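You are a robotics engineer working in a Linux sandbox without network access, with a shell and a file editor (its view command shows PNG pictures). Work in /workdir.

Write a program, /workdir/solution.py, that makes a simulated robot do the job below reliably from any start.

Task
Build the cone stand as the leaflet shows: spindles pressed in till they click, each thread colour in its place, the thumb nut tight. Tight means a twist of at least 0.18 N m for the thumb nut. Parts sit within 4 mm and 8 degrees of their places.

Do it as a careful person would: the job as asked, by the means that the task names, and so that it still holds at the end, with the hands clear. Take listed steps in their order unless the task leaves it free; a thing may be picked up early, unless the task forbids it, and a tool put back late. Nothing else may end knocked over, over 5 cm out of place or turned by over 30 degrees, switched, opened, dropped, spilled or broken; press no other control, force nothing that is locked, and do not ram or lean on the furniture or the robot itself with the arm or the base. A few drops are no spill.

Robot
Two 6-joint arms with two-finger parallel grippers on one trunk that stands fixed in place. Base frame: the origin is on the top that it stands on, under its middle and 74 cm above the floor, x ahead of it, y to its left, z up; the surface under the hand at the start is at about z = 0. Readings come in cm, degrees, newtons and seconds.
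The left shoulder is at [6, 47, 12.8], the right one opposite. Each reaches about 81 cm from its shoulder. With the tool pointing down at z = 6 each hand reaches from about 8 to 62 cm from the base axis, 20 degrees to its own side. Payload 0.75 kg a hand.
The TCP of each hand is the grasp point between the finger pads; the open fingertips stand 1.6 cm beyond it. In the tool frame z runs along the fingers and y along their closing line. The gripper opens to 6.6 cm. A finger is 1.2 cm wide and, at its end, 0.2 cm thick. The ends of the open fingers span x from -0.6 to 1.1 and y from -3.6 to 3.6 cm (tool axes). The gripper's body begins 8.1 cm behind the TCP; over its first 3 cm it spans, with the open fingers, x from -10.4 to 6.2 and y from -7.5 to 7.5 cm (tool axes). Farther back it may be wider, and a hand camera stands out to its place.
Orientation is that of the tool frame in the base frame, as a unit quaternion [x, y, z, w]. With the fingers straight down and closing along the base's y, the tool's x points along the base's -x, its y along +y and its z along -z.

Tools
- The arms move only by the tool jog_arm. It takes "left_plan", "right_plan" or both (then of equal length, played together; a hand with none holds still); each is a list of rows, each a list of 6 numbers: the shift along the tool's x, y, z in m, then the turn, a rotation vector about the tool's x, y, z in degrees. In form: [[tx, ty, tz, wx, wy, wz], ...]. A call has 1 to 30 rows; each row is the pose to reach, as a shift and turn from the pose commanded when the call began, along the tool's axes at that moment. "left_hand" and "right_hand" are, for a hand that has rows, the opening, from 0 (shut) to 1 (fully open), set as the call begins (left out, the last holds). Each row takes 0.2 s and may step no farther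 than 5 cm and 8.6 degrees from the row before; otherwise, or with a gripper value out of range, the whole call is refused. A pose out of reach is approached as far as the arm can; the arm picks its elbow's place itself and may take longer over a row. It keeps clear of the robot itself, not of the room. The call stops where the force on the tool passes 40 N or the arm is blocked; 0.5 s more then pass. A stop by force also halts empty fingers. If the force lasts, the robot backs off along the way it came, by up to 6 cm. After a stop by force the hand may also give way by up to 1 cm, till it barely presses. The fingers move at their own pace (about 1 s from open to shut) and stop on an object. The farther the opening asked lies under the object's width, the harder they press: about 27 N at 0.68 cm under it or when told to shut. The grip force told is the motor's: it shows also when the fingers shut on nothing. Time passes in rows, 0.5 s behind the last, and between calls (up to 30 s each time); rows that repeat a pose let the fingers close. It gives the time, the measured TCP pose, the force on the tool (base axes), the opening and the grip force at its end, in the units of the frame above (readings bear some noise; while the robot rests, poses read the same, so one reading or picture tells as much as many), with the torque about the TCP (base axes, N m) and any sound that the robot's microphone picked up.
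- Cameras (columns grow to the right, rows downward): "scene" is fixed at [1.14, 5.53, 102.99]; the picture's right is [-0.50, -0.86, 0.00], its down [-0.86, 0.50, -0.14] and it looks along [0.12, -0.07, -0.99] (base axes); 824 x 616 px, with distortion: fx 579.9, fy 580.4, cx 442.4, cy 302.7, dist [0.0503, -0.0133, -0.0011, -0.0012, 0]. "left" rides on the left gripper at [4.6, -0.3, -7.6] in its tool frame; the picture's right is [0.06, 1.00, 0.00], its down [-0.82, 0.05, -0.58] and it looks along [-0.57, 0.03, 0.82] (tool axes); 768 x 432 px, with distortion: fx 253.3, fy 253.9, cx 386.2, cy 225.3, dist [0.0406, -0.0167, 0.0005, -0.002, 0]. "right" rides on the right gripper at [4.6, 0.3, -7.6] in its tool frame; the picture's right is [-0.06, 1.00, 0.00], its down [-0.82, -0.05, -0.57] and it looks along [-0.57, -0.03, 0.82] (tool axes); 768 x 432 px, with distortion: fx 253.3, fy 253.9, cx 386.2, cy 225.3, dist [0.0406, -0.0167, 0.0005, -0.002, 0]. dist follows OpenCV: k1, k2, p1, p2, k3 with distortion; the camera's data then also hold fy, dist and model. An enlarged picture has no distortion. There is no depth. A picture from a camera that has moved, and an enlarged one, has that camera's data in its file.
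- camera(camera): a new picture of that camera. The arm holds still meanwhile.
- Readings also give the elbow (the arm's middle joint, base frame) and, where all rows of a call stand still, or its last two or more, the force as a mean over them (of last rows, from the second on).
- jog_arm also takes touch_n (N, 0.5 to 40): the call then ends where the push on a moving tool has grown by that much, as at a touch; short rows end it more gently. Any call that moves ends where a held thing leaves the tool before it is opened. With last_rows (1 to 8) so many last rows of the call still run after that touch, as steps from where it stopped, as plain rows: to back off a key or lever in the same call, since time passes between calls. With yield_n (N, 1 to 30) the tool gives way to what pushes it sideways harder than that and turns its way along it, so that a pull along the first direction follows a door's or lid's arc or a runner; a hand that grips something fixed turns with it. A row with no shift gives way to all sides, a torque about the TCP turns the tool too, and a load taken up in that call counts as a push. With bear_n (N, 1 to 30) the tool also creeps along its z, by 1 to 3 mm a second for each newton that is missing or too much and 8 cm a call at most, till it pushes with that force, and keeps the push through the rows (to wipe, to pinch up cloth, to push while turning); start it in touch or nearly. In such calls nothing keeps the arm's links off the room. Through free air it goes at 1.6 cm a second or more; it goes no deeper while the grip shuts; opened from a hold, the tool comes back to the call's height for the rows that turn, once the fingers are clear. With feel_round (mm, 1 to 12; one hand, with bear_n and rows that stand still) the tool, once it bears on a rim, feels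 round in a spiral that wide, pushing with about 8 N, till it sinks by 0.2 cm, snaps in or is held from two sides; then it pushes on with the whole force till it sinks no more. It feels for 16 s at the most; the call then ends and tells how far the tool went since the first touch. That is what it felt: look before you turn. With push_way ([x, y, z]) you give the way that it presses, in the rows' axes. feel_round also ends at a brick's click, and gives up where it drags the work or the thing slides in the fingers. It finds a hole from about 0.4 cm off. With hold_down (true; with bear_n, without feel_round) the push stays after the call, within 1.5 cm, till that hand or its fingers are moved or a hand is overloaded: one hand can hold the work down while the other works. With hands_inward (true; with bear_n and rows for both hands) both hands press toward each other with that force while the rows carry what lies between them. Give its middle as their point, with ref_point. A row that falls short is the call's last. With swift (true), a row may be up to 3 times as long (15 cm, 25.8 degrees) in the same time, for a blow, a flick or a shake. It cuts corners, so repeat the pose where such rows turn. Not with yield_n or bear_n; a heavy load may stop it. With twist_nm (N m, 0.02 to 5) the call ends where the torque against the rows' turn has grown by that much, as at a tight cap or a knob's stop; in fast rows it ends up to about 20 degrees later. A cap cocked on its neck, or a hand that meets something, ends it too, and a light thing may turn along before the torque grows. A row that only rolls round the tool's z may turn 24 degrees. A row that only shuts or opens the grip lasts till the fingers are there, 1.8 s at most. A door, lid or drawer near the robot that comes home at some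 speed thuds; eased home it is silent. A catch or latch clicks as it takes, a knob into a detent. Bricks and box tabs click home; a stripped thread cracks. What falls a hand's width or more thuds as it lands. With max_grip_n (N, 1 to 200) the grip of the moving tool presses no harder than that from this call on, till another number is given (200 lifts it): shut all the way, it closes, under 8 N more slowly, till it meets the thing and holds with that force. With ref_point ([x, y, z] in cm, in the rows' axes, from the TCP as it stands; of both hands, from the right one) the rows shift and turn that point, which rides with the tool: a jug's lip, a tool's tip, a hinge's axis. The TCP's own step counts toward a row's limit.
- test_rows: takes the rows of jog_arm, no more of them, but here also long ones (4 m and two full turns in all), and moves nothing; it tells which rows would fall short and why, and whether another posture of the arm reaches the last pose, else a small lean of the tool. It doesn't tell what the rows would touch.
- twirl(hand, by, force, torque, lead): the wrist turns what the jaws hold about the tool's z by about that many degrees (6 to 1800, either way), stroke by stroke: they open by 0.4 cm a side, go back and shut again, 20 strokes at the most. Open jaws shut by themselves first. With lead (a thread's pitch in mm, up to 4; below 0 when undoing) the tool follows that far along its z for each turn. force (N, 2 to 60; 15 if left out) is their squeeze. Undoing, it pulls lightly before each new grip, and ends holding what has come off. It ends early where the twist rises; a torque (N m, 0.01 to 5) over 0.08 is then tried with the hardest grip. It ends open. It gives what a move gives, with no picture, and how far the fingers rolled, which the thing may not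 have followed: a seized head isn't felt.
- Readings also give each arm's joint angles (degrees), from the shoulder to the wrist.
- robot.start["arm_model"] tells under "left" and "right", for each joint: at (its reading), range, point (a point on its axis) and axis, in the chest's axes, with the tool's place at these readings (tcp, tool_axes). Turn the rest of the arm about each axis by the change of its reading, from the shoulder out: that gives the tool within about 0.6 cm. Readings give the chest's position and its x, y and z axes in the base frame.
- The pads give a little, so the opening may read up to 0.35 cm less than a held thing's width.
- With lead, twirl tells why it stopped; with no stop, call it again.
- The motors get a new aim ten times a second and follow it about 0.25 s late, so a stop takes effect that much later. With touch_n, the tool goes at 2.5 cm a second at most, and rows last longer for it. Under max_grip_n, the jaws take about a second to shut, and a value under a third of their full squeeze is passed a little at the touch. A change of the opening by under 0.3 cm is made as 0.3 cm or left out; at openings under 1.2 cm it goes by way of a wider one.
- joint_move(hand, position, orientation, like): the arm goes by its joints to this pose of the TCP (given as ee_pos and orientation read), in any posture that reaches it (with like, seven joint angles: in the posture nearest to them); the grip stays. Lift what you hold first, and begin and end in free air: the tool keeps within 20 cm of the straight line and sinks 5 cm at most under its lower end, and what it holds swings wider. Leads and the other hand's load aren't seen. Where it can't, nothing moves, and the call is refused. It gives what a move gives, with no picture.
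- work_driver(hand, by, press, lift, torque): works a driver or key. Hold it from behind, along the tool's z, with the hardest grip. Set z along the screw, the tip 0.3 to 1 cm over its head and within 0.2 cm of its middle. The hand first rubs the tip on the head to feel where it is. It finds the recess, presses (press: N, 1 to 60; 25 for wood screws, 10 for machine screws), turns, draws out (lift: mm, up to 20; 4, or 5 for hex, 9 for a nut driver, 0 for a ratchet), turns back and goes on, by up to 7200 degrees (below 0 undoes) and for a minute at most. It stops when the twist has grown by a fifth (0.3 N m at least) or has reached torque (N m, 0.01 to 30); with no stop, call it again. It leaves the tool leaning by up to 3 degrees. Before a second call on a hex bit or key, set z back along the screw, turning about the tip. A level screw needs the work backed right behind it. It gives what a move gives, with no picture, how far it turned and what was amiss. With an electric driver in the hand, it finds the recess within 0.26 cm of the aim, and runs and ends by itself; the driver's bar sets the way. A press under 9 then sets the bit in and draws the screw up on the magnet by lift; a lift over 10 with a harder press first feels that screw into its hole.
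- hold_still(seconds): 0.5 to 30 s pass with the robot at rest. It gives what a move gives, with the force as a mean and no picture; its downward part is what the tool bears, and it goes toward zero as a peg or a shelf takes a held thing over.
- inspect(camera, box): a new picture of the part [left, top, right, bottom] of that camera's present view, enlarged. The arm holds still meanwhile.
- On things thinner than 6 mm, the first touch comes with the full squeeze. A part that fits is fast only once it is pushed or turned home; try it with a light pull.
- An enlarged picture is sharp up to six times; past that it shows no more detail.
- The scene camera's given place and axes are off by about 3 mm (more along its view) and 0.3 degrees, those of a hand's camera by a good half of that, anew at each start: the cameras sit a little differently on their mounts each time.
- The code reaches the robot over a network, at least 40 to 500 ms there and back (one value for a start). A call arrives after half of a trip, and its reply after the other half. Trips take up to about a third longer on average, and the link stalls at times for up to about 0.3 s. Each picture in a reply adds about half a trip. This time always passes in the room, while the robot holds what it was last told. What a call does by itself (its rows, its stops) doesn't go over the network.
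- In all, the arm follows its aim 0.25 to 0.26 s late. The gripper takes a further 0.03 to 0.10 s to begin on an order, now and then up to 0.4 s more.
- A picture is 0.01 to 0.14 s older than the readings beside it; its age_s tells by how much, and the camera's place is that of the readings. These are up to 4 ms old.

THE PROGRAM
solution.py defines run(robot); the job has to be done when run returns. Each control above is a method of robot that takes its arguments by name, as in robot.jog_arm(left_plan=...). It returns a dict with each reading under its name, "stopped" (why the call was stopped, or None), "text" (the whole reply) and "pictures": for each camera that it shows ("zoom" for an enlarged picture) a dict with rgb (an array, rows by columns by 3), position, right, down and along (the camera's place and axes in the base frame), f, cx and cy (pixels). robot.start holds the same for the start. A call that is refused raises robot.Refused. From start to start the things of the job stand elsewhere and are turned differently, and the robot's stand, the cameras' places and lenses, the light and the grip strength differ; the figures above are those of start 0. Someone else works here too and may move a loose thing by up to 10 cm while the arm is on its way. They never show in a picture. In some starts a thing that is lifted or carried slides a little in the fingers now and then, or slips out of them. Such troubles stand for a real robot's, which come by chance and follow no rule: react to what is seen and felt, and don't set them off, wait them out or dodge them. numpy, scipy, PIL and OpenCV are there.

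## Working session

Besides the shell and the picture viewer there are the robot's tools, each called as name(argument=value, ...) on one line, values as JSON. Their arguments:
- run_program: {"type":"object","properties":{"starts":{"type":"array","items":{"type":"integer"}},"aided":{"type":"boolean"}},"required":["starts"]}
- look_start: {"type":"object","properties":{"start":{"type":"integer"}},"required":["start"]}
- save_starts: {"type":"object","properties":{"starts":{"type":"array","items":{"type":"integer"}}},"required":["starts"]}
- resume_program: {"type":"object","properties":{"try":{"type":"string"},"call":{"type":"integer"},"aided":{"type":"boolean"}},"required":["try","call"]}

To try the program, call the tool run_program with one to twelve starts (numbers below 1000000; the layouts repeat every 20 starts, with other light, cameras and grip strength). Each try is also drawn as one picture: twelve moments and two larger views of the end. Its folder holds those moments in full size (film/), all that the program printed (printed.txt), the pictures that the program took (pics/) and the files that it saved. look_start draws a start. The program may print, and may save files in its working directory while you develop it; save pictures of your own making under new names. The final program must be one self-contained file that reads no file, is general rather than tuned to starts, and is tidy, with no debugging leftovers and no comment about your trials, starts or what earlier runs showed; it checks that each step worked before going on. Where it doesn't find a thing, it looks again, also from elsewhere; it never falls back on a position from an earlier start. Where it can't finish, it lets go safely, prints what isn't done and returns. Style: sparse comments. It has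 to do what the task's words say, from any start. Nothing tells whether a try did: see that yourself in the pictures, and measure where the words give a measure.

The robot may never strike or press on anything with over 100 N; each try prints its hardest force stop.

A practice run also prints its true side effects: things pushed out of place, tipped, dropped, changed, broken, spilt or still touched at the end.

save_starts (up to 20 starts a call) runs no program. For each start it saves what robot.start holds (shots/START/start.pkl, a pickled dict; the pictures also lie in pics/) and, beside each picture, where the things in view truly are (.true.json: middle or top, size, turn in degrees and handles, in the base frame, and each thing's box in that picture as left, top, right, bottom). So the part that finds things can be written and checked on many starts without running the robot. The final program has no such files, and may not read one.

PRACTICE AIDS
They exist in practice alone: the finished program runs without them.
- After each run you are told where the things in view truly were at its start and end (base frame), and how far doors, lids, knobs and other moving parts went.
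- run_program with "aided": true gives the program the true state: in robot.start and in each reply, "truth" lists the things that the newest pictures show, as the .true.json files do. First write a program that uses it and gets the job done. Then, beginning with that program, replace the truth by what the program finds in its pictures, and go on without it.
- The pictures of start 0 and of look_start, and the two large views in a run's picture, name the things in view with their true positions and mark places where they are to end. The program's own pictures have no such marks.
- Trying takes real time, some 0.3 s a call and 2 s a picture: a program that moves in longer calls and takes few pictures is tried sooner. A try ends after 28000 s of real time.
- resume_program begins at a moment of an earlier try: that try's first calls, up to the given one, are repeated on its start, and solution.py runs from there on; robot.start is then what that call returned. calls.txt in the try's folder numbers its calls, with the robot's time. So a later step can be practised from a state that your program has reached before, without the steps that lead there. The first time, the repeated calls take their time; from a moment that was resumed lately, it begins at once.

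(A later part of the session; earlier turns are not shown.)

```bash
cd /workdir && wc -l src/*.py && cat src/j_job.py
```

```text
   145 src/a_geo.py
   143 src/b_kinds.py
   191 src/c_view.py
   258 src/d_arm.py
    83 src/dev.py
   175 src/e_room.py
    88 src/f_cal.py
   219 src/g_find.py
   273 src/h_pick.py
   286 src/i_fit.py
   310 src/j_job.py
  2171 total
# ---------------------------------------------------------------- the thumb nut

NUT_FOOT = TENON + 0.15
THREAD, PITCH = 0.6, 0.1  # how far the nut has to be screwed down, and how far it goes in a turn
NUT_OPENING = 4.4
TIGHT = 0.24


def strokes_for(room, nut, at, span):
    """The arm and the grip that turn the nut farthest in one stroke, with the first and the last angle."""
    cloud, best = room.cloud(but=[nut]), (np.inf,)
    for arm, grip in product(room.arms, grips(NUT)):
        costs = []
        for angle in range(0, 360, 10):
            T = at(grip, angle, THREAD)
            cost = max(arm.strain(T), arm.strain(T @ pose((0, 0, -3))) - 4)
            costs.append(cost if cost < 4 and room.clearance(arm, arm.joints_for(T), NUT_OPENING, cloud) > 0.2 else np.inf)
        for first, length in product(range(36), range(4, span // 10 + 1)):
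            cost = grip.cost + max(costs[k % 36] for k in range(first, first + length + 1)) - length
            if cost < best[0]:
                best = cost, arm, grip, 10 * (first + length), 10 * first
    if best[0] == np.inf:
        raise Trouble('the thumb nut is out of reach')
    return best[1:]


def tighten(room, span):
    """Screws the nut down in strokes of up to that span, till the twist ends two of them in a row."""
    nut, axis = room.all(NUT)[0], Seat(room.all(MAST)[0], pose(NUT_FOOT * UP), 1.0)

    def at(grip, angle, height):
        return axis.above(pose(axis.T[:3, 3], room.base.T) @ spin(angle) @ grip.T, height)

    def arc(begin, end, step):
        return [arm.joints_for(at(grip, angle, height)) for angle in np.linspace(begin, end, int(abs(end - begin) / step) + 2)[1:]]

    def seen_height(sides):
        for sides in range(sides, 3):
            if measure(room, arm, axis, sides)[nut] > 0.5:
                DEV.note('  nut', axis.height_of(nut), sides)  #dev
                return np.clip(axis.height_of(nut), 0, THREAD + 0.2)
        nut.carrier = None
        raise Lost(nut)

    arm, grip, first, last = strokes_for(room, nut, at, span)
    DEV.note('strokes', arm.name, angle_of(grip.T[:3, 2], -UP), first, last)  #dev
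    room.travel(arm, at(grip, first, THREAD) @ pose((0, 0, -3)), NUT_OPENING)
    height, stops = seen_height(1), 0
    arm.slide(at(grip, first, height), 0.7)
    for stroke in range(int(1.5 * 360 * THREAD / PITCH / (first - last)) + 6):
        if stroke % 4 == 0 or stops:
            height = seen_height(min(stops, 1))
        if stops >= 2 and height < 0.3:
            DEV.nut_test(room, arm, at, grip, first, height)  #dev
            return arm.slide(arm.tool @ pose((0, 0, -3)), 1.0)
        arm.trim(at(grip, first, height), PINCH, 0.12, 3)
        if norm(put(at(grip, first, height), PINCH) - put(arm.tool, PINCH)) > 0.6:
            raise Trouble('the hand does not get to the thumb nut')
        arm.play([arm.u] * 3, 0, touching=True, max_grip_n=22)
        if not 2 < arm.gap < 3:
            raise Trouble('the fingers missed the thumb nut')
        end = first - 36 if stops else last
        path = arc(first, end, 2 if stops else 4)
        stopped = arm.play(path + path[-1:], touching=True, twist_nm=TIGHT)
        angle = first - (first - end) * (norm(np.array(path) - arm.u, axis=1).argmin() + 1) / len(path) if stopped else end
        DEV.nut(arm, 'stroke %d %.0f %s' % (stroke, first - angle, stopped and stopped[11:17] + stopped[29:55]))  #dev
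        if stopped and 'torque' not in stopped or arm.gap < 2:
            raise Trouble('the fingers slid off the thumb nut')
        stops = stops + 1 if stopped else 0
        height = max(height - PITCH * (first - angle) / 360, 0)
        arm.jaws(NUT_OPENING)
        arm.play(arc(angle, first, 7.5))
    raise Trouble('the thumb nut does not get tight')


# ---------------------------------------------------------------- the job

def find_base(room):
    """Finds the base and the mat that it stands on."""
    room.things, room.mat = [], None
    for least, swings in product((0.78, 0.6), (((0, 0), (0, 0)), ((70, 0), (0, 0)), ((-35, 0), (25, 14)))):
        for arm, swing in zip(room.arms, swings):
            room.travel(arm, arm.home + np.pad(swing, (0, 4)), WIDEST)
        view = room.scene()
        if not survey(room, [view], least, least < 0.7, PARTS[:1]):
            break
    else:
        raise Trouble('the base is not to be seen')
    shift = (MAT - room.base.T[2, 3]) * UP
    room.scene_shift, view.T, room.base.T = room.scene_shift + shift, pose(shift) @ view.T, pose(shift) @ room.base.T
    survey(room, [view], 0.65, parts=PARTS[:2])
    guess = pose(room.base.middle * (1, 1, 0))
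    guess = likeliest(scan(view, BOARD, [guess], 18, 0.8) + [(0.1, guess)])[1]
    room.mat = Thing('mat', BOARD, refine(view, BOARD, guess, room.screens(), 0.01, 0.01, (1.2, 0.8, 0.5, 0.3))[1])
    room.arms[1].leeway = LEEWAY + np.clip(1.5 - room.mat.middle[1], 0, 4)  # the farther the mat lies toward the wall, the farther that is
    return view


def get_ready(room):
    """Calibrates both arms and finds all parts."""
    views = [find_base(room)]
    survey(room, views, 0.8)
    for arm in room.arms:
        views += calibrate(room, arm)[:2]
        room.park(arm)
    shift = np.mean([arm.shift for arm in room.arms], 0) * (1, 1, 0)
    room.scene_shift = room.scene_shift - shift
    for arm in room.arms:
        arm.shift = arm.shift - shift
    for item in room.things + views + [room.mat]:
        item.T = pose(-shift) @ item.T
    missing = survey(room, views[1:], 0.8)
    for arm in room.arms:
        for view in overview(room, arm) if missing else ():
            views.append(view)
            missing = survey(room, [view], 0.8)
            if not missing:
                break
        room.park(arm)
    missing = missing and survey(room, views, 0.62) and survey(room, views, 0.6, True)
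    if set(missing) - {'leaflet'}:
        raise Trouble('this is not to be seen: ' + ', '.join(missing))


def empty_hands(room):
    for arm in room.arms:
        if arm.held:
            set_down(room, arm, free_places(room, arm.held))


def put_aside(room, thing, seat, later=()):
    """Takes the thing to a stopover on its way to the seat; whether there is one."""
    place = stopover(room, thing, seat, later)
    DEV.note('stopover', thing.name, place and put(place.place, thing.kind.solid.middle), place and heading_of(place.T[:3, 0]))  #dev
    arm = place and pick(room, [thing], place)
    if arm:
        set_down(room, arm, [place] + free_places(room, thing))
    return bool(arm)


def fetch(room, things, seat):
    """Takes one of the things, by way of a stopover on the mat if no grip suits both its place and its seat."""
    empty_hands(room)
    for _ in range(3):
        refresh(room, room.scene())
        arm = pick(room, things, seat)
        if arm:
            return arm
        if not any(put_aside(room, thing, seat) for thing in things):
            look_over(room, things[0])
    raise Trouble('no grip suits the %s' % things[0].name)


def make_room(room, to_come):
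    """Lays the long parts out anew that no grip would suit once the steps before theirs are done."""
    empty_hands(room)
    later = {}
    for _, kind, seat, _ in to_come:
        thing = next(thing for thing in room.loose(kind) if thing not in later)
        with supposing(later):
            easy = kind not in (MAST, BAR) or plan(room, [thing], seat, 8)[1]
            seated = seat.T
        if not easy:
            put_aside(room, thing, seat, later)
        later[thing] = seated


def recover(room, trouble):
    for arm in room.arms:
        withdraw(room, arm)
    if isinstance(trouble, Lost):
        look_again(room, trouble.thing)
    elif isinstance(trouble, Unfit):
        empty_hands(room)
    else:
        for arm in sorted(room.arms, key=lambda arm: bool(arm.held)):
            room.park(arm)


def persist(room, task, tries=8):
    """Does the task, and takes it up again after a mishap."""
    trouble = None
    for _ in range(tries):
        try:
            if trouble:
                recover(room, trouble)
            return task()
        except Trouble as error:
            trouble = error
            DEV.trouble(room, error)  #dev
    raise trouble


def fit(room, kind, seat, how):
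    """Fits a part of that kind; after a mishap it goes on with the same part."""
    things, arm = room.loose(kind), None

    def task():
        nonlocal things, arm
        if not (arm and (arm.held or things[0].carrier)):
            arm = None
            arm = fetch(room, things, seat)
            things, arm.clicked = [arm.held], False
        part = things[0]
        try:
            if arm.held:
                how(room, arm, seat)
                let_go(arm)
        except Lost as lost:
            if lost.thing is not part or norm((part.T - seat.T)[:2, 3]) > 3:
                raise
            arm.jaws(min(arm.width + 1.1, WIDEST))
        confirm(room, arm, part, seat)
        if kind is SPINDLE and not arm.clicked:
            part.T, part.carrier = raised(part.T, 0.5), None
            raise Trouble('the spindle has not clicked')

    persist(room, task)


def press_in(room, arm, seat):
    insertion = enter(room, arm, seat, 0.22)
    for most in (20, 26, 32):
        insertion.press(np.linspace(6, most, 4), seat.entry + 0.5)
        DEV.note('CLICK', arm.clicked)  #dev
        if arm.clicked:
            return
        arm.relax()
        if not insertion.is_in(0.22):
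            raise Trouble('the spindle is not in its hole')
    arm.clicked = insertion.height < 0.1 - seat.entry


def slide_on(room, arm, seat):
    insertion = enter(room, arm, seat, min(0.7, seat.entry / 2))
    insertion.sink(seat.entry - insertion.drop, 1.2)


def seat_bar(room, arm, seat):
    """Leads the bar over the stud, then onto the tenon, which has hardly any play."""
    insertion = enter(room, arm, seat, 1.0)
    insertion.mouth = TENON - SHAFT
    for attempt in range(12):
        sunk = insertion.tap(0.5, attempt % 4, 2, 0.3)
        if insertion.is_in(0.5) and sunk:
            return insertion.sink(insertion.mouth - 0.1)
    raise Trouble('the guide bar does not go onto the tenon')


def on_spindle(room, hole, height):
    """The seat on the hole's spindle at that height over the base's foot."""
    spindle = min(room.all(SPINDLE), key=lambda thing: norm(thing.T[:3, 3] - put(room.base.T, (*hole, 0))))
    return Seat(spindle, pose((0, 0, height - SPINDLE_FOOT)), SPINDLE_FOOT + 8.5 - height, (0.3, 1.2, 2.2))


def steps(room):
    """The leaflet's steps: what each is called, the kind of part, its seat and the way to fit it."""
    base, mast = room.base, room.all(MAST)[0]
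    for hole in sorted(HOLES, key=lambda hole: put(base.T, (*hole, 0))[1]):
        yield 'spindles', SPINDLE, Seat(base, pose((*hole, SPINDLE_FOOT)), PLATE - SPINDLE_FOOT), press_in
    for name, kinds, height in (('foam pads', [PAD] * 3, PLATE), ('cone holders', [HOLDER] * 3, PLATE + 1), ('cones', CONES, PLATE + 1)):
        for k in (1, 0, 2):
            yield name, kinds[k], on_spindle(room, HOLES[k], height), slide_on
    yield 'mast', MAST, Seat(base, pose((*SOCKET, PLATE)), SOCKET_TOP - PLATE), slide_on
    yield 'guide bar', BAR, Seat(mast, pose(SHAFT * UP), STUD - SHAFT), seat_bar
    yield 'thumb nut', NUT, Seat(mast, pose((NUT_FOOT + THREAD) * UP), STUD - NUT_FOOT - THREAD), slide_on


def build(room, to_do):
    persist(room, lambda: get_ready(room), 3)
    DEV.stage(room, 'ready')  #dev
    for index, (name, kind, seat, how) in enumerate(steps(room)):
        if index < DEV.first or index in DEV.skip: continue  #dev
        del to_do[:to_do.index(name)]
        if kind is CONES[1]:
            with suppress(Trouble):
                persist(room, lambda: make_room(room, list(steps(room))[index:]), 4)
        fit(room, kind, seat, how)
        DEV.stage(room, 'step%d' % index)  #dev
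    spans = iter((110, 60, 40, 40, 40))

    def screw_on():
        if room.loose(NUT):
            fit(room, NUT, seat, slide_on)
        tighten(room, next(spans))

    persist(room, screw_on, 5)


def leave(room):
    """Puts down what is still held and takes the hands away."""
    for arm in room.arms:
        with suppress(Trouble):
            withdraw(room, arm)
    with suppress(Trouble):
        empty_hands(room)
    for arm in room.arms:
        with suppress(Trouble):
            room.park(arm)


def run(robot):
    room = Room(robot)
    to_do = ['spindles', 'foam pads', 'cone holders', 'cones', 'mast', 'guide bar', 'thumb nut']
    try:
        build(room, to_do)
        print('The cone stand is built.')
    except Trouble as trouble:
        print('Stopped, as %s. Not done: %s.' % (trouble, ', '.join(to_do)))
    leave(room)
```

```bash
cd /workdir && cat src/i_fit.py
```

```text
# ---------------------------------------------------------------- fitting parts

STANDOFF = 2.2
PLAY = {BASE: (0.05, 0.05, 0.005, 0.01, 0.01, 0.2), SPINDLE: (0.01, 0.01, 0.01, 0.7, 0.7, 0.01),
        MAST: (0.01, 0.01, 0.01, 0.4, 0.4, 0.5), BAR: (0.03, 0.03, 0.08, 1.2, 1.2, 1), NUT: (0.02, 0.02, 0.2, 0.5, 0.5, 0.01)}
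OTHER_PLAY = 0.1, 0.1, 0.2, 0.8, 0.8, 0.01
IN_HAND = 0.12, 0.03, 0.12, 0.4, 1.3, 0.4
HAND_ERROR = 0.15, 0.15, 0.13, 0.27, 0.27, 0.27


def watch(room, watcher, point, known):
    """Brings a free hand's camera to where it sees the point, if possible across the known heading; whether it did."""
    cloud, screens = room.cloud(watcher), room.screens([watcher])
    targets = point + box((-0.8, 0.8), (-0.8, 0.8), (-0.9, 0.3, 1.6))
    poses = [sighting(watcher, point, heading, tilt, distance, off_axis) for heading in range(0, 360, 15)
             for tilt, off_axis in ((10, 32), (25, 28), (40, 22), (55, 16), (66, 16)) for distance in (21, 27, 34)]
    options = []
    for T in poses + [watcher.tool]:
        ray = put(T, watcher.mount[:3, 3]) - point
        if angle_of(-ray, put(pose(R=T), spin(-24, 1)[:3, 2])) < 17:
            alike = max(0, abs((heading_of(ray) - known) % 180 - 90) - 25) / 10
            stays = np.allclose(T, watcher.tool)
            options.append((watcher.strain(T) + norm(ray) / 12 + abs(angle_of(ray, UP) - 58) / 25 + alike - 1.5 * stays, T))
    best = 14, None
    for cost, T in sorted(options, key=lambda option: option[0]):
        if cost >= best[0]:
            break
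        eye = put(T, watcher.mount[:3, 3])
        hidden = np.any([solid.hides(put(inv(at), targets), put(inv(at), eye), grown) for solid, at, grown in screens], 0)
        cost += 8 * hidden.mean()
        if cost < best[0] and room.clearance(watcher, watcher.joints_for(T), WIDEST, cloud) > 2.2:
            best = cost, T
    DEV.note('watch', best[0], best[1] is not None and np.array([heading_of(put(best[1], watcher.mount[:3, 3]) - point), angle_of(put(best[1], watcher.mount[:3, 3]) - point, UP)]).round())  #dev
    if best[1] is not None and not np.allclose(best[1], watcher.tool):
        room.travel(watcher, best[1], WIDEST)
    return best[1] is not None


def rough_shift(links, shifts, index):
    """The shift at which most edges match for one of the changes of the links, given the shifts of the others."""
    D = [pose(shift) for shift in shifts]
    links = [(view, edges, lambda own, place=place: place(D[:index] + own + D[index + 1:])) for view, edges, place in links]
    best, enough = (0.35, np.zeros(3)), 0.68 if sum(len(edges) for _, edges, _ in links) > 150 else 0.86
    for shift in sorted(0.55 * box(*[(0, -1, 1)] * 3), key=norm)[:19]:
        (change,), matched = align(links, [(0.25, 0.25, 0.25, 0.05, 0.05, 0.05)], (0.45, 0.3, 0.2), np.r_[shift, 0, 0, 0])
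        if share_of(matched) > best[0] + 0.04:
            best = share_of(matched), change[:3, 3]
        if best[0] > enough:
            break
    return best[1]


def gauge(room, arm, views, marks, scales):
    """Fits the marks, the held part and the poses of the cameras to the views, of which the first is the arm's.

    Gives the share of the edges that matched for each of these things.
    """
    held = [arm.held] * bool(arm.held)
    things = marks + held
    spreads = [PLAY.get(mark.kind, OTHER_PLAY) for mark in marks] + [IN_HAND] * len(held) + [HAND_ERROR] * len(views)
    for scale in scales:
        tools = {view: view.T @ inv(view.mount) for view in views}

        def tool(D, view):
            return tools[view] @ D[len(things) + views.index(view)]

        def placed(D, thing):
            if thing is arm.held:
                return tool(D, views[0]) @ about(PINCH, D[len(marks)]) @ inv(arm.grasp)
            T = thing.T
            while thing in marks:
                T, thing = about(thing.T[:3, 3], D[marks.index(thing)]) @ T, thing.carrier
            return T

        def link(thing, view):
            other = views[-1] if view is views[0] else views[0]
            edges = edges_in(view, thing.kind, thing.T, room.screens([thing] + room.arms) + other.hand_screen)
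            return view, edges, lambda D: inv(tool(D, view) @ view.mount) @ placed(D, thing)

        links = {(thing, view): link(thing, view) for thing in things for view in views}
        start = np.zeros((len(spreads), 6))
        for k in range(len(views))[::-1] if scale == 1 else ():
            seen = [links[mark, views[k]] for mark in marks]
            if held and k == 0 < len(views) - 1 and sum(len(edges) for _, edges, _ in seen) < 8:
                seen = [links[arm.held, view] for view in views[1:]]
            start[len(things) + k, :3] = rough_shift(seen, start[:, :3], len(things) + k)
        D, matched = align(list(links.values()), scale * np.array(spreads), scale * np.array([0.55, 0.4, 0.3, 0.22]), start)
        if scale < 1: DEV.shot('gauge ' + things[-1].name)  #dev
        DEV.note('  gauge', *[x for t, d in zip([t.name[-4:] for t in things] + ['cam'] * 3, D) for x in (t, np.r_[d[:3, 3], angles(d)])], ' '.join('%d/%d' % (m.sum(), len(m)) for m in matched), 'rough', start[len(things):, :3].ravel() if scale == 1 else '')  #dev
        shares = {thing: share_of(matched[i * len(views):(i + 1) * len(views)]) for i, thing in enumerate(things)}
        poses = {thing: placed(D, thing) for thing in things if shares[thing] > 0.35}
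        for thing, T in poses.items():
            room.move(thing, T)
            if thing is arm.held:
                arm.grasp = inv(T) @ tool(D, views[0])
        for k, view in enumerate(views):
            if share_of(matched[k::len(views)]) > 0.4:
                view.T = tool(D, view) @ view.mount
        arm.trust(views[0])
    if len(views) > 1:
        room.other(arm).trust(views[-1])
    return shares


def find_in_hand(room, arm, views, enough):
    """Looks for the held part wherever it may have slid or swung between the fingers."""
    part, screens, pinch = arm.held, room.screens([arm.held]), arm.tool @ pose(PINCH)
    step = min(55 / norm(part.corners - pinch[:3, 3], axis=1).max(), 10)
    slips = box((0, -0.8, 0.8, -1.6, 1.6), step * np.arange(-80 // step, 80 / step + 1), (0, 0.8, 1.6, 2.4, -0.8))
    best = 0.5, part.T
    for x, swing, z in sorted(slips, key=lambda slip: norm(slip * (1, 0.025, 0.6)))[:280]:
        M = spin(swing, 1) @ pose((x, 0, z)) @ inv(pinch) @ part.T
        links = [(view, edges_in(view, part.kind, pinch @ M, screens), lambda D, view=view: inv(view.T) @ pinch @ D[0] @ M)
                 for view in views]
        D, matched = align(links, [(0.25, 0.03, 0.25, 0.4, 3, 0.4)], (0.6, 0.35, 0.2, 0.1))
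        if share_of(matched) > best[0] + 0.03:
            best = share_of(matched), pinch @ D[0] @ M
        if best[0] > enough:
            break
    DEV.note('  in hand', best[0], (inv(pinch) @ best[1] @ inv(part.T) @ pinch)[:3, 3], angles(inv(pinch) @ best[1] @ inv(part.T) @ pinch))  #dev
    arm.grasp = inv(best[1]) @ arm.tool
    arm.follow()


def measure(room, arm, seat, sides=1):
    """Measures a seat and the parts at it with the hand's camera, and with the other hand's from so many sides."""
    base, watcher, mouth = room.base, room.other(arm), put(seat.T, seat.entry * UP)
    near = mouth + box((-6, 6), (-6, 6), (-3, 6))
    views, known = [], heading_of(arm.tool[:3, 1]) + 90
    for _ in range(sides):
        if watch(room, watcher, mouth, known):
            views.append(watcher.look(np.vstack([near, base.corners]) if mouth[2] < 15 else near))
            known = heading_of(views[-1].T[:3, 3] - mouth)
    views.insert(0, arm.look())
    marks = [base] + [thing for thing in room.riders(base) if norm((thing.T[:3, 3] - mouth)[:2]) < 2.5]
    shares = gauge(room, arm, views, marks, (1, 0.4))
    if max(shares[mark] for mark in marks) < 0.4:
        if sides == 2:
            raise Lost(base)
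        return measure(room, arm, seat, 2)
    enough = 0.78 if arm.held and arm.held.kind in (SPINDLE, MAST) else 0.62  # a rod that has slid differs only at its ends
    if arm.held and shares[arm.held] < enough:
        find_in_hand(room, arm, views, enough + 0.08)
        shares = gauge(room, arm, views, marks, (0.4,))
    return shares


def line_up(room, arm, seat, sides):
    """Brings the held part over its seat, and measures both."""
    part = arm.held
    for _ in range(4):
        _, T, drop = placing(room, arm, part.kind, seat, arm.grasp, min(arm.width + 1, WIDEST), room.cloud(but=[part]))
        if T is None:
            raise Unfit('the %s cannot be fitted as it is held' % part.name)
        turned = inv(seat.T) @ T @ inv(arm.grasp)
        aside = pose(2.4 * T[:3, 1] * np.sign(T[:3, 1] @ (arm.shoulder - T[:3, 3])) * (part.kind is BAR))  # or it hides the mast
        room.travel(arm, aside @ seat.above(T, seat.entry + STANDOFF))
        shares = measure(room, arm, seat, sides)
        off = inv(aside @ seat.above(seat.T @ turned @ arm.grasp, seat.entry + STANDOFF)) @ arm.tool
        DEV.note('lined', part.name, np.array(list(shares.values())), off[:3, 3], angles(off), 'release', drop)  #dev
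        if shares[part] < 0.45 or shares[seat.carrier] < 0.35 and sides == 1:
            sides = 2
        elif norm(off[:3, 3]) < 1.6 and norm(angles(off)) < 5:
            return Insertion(room, arm, seat, turned, drop)
    raise Unfit('the %s does not show over its place' % part.name)


class Insertion:
    """A held part on its way into its seat. Heights count from the mouth that it is to pass."""

    def __init__(self, room, arm, seat, turned, drop=0.0):
        self.room, self.arm, self.part, self.seat = room, arm, arm.held, seat
        self.turned, self.drop = turned, drop
        self.mouth, self.aside = seat.entry, np.eye(4)

    def goal(self, height):
        return self.seat.above(self.seat.T @ self.aside @ self.turned @ self.arm.grasp, self.mouth + height)

    @property
    def foot(self):
        return inv(self.arm.grasp)[:3, 3]

    @property
    def height(self):
        return self.seat.height_of(self.part) - self.mouth

    def sink(self, depth, step=0.25):
        """Lets the part down in steps till it is that deep or stalls."""
        stalls = 0
        while self.height > -depth and stalls < (2 if self.height < 0.2 else 4):
            before = self.height
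            self.arm.creep(self.goal(max(before - step, -depth - 0.25)), self.foot)
            stalls = stalls + 1 if self.height > before - max(0.1, 0.25 * min(step, before + depth)) else 0
        DEV.note('  sunk', self.height, put(inv(self.seat.T), self.part.T[:3, 3])[:2], 'Fz', self.arm.force[2])  #dev

    def tap(self, depth, attempt, count=3, lift=0.45):
        """Taps the foot on and round the mouth, wider with each attempt, till it sinks in that deep; whether it did."""
        for k in range(count):
            self.aside = pose(put(spin(137 * (count * attempt + k)), (min(0.06 + 0.02 * attempt, 0.18) * (k > 0), 0, 0)))
            self.sink(depth + 0.2)
            self.aside, touch = np.eye(4), self.height
            if touch < -depth:
                return True
            for _ in range(2):
                if self.height < touch + 0.2:
                    self.arm.play([self.arm.steered(self.goal(max(touch, 0) + lift), self.foot)] * 2)
        return False

    def is_in(self, depth):
        """Whether the cameras see the part in the mouth, and not just pushed aside in the fingers."""
        share = measure(self.room, self.arm, self.seat)[self.part]
        off = inv(self.seat.T) @ self.part.T
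        DEV.note('  is in', share, self.height, off[:2, 3], angle_of(off[:3, 2], UP))  #dev
        return share > 0.4 and self.height < 0.3 - depth and norm(off[:2, 3]) < 0.6 and angle_of(off[:3, 2], UP) < 12

    def press(self, forces, depth):
        """Presses down ever harder till it clicks or is that deep."""
        for newtons in forces:
            self.arm.bear(self.goal(self.height), self.foot, newtons)
            DEV.note('  press', newtons, self.height, put(inv(self.seat.T), self.part.T[:3, 3])[:2], 'Fz', self.arm.force[2])  #dev
            if self.arm.clicked or self.arm.reply['stopped'] or self.height < -depth:
                break


def enter(room, arm, seat, depth):
    """Leads the held part that deep into the seat's mouth."""
    for attempt in range(7):
        insertion = line_up(room, arm, seat, 2 if attempt or arm.held.kind is NUT else 1)
        arm.slide(insertion.goal(0.8), 0.6)
        if insertion.tap(depth, attempt) and insertion.is_in(depth):
            return insertion
        arm.slide(raised(arm.tool, seat.entry + STANDOFF - max(seat.height_of(arm.held), 0)), 0.8)
    raise Unfit('the %s does not go in' % arm.held.name)


def let_go(arm, back=4):
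    arm.held = None
    arm.relax()
    arm.jaws(min(arm.width + 1.1, WIDEST))
    arm.slide(arm.tool @ pose((0, 0, -back)), 1.0)


def withdraw(room, arm):
    """Draws the hand straight out of whatever it is at: up with a part in it, else backward."""
    if not arm.held and arm.squeeze > 2 and arm.gap > 0.6:
        arm.jaws(min(arm.gap + 1.5, WIDEST))
    arm.relax()
    cloud = room.cloud(but=[arm.held])
    for distance in range(12):
        T = raised(arm.tool, distance) if arm.held else arm.tool @ pose((0, 0, -distance))
        if room.clearance(arm, arm.joints_for(T), arm.gap, cloud, arm.load) > 1:
            if distance and arm.strain(T) < np.inf:
                arm.slide(T, 1.0)
            break


def confirm(room, arm, part, seat):
    """Checks that a part that has left the hand sits in its place."""
    for sides in (1, 2):
        part.T, part.carrier = seat.T, seat.carrier
        share = measure(room, arm, seat, sides).get(part, 0)
        DEV.note('SEATED?', part.name, share, (inv(seat.T) @ part.T)[:3, 3], angles(inv(seat.T) @ part.T)); dev_near(part)  #dev
        if share > 0.5 and abs(seat.height_of(part)) < 0.35:
            return
    part.carrier = None
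    raise Lost(part)


def set_down(room, arm, places):
    """Puts the held part on the first of the places that the arm can take it to."""
    part, cloud = arm.held, room.cloud(but=[arm.held])
    topples = part.kind is MAST and abs(part.T[2, 2]) > 0.5
    for place in places + ([] if topples else free_places(room, part, part.T)[:150]):
        _, T, _ = placing(room, arm, part.kind, place, arm.grasp, min(arm.width + 1.1, WIDEST), cloud, 12)
        if T is not None:
            break
    else:
        raise Trouble('there is no place for the %s' % part.name)
    room.travel(arm, raised(T, 3))
    insertion = Insertion(room, arm, place, inv(place.T) @ T @ inv(arm.grasp))
    insertion.sink(-0.6, 0.8)
    insertion.sink(0.4)
    let_go(arm)
    part.T = place.T @ insertion.turned
```

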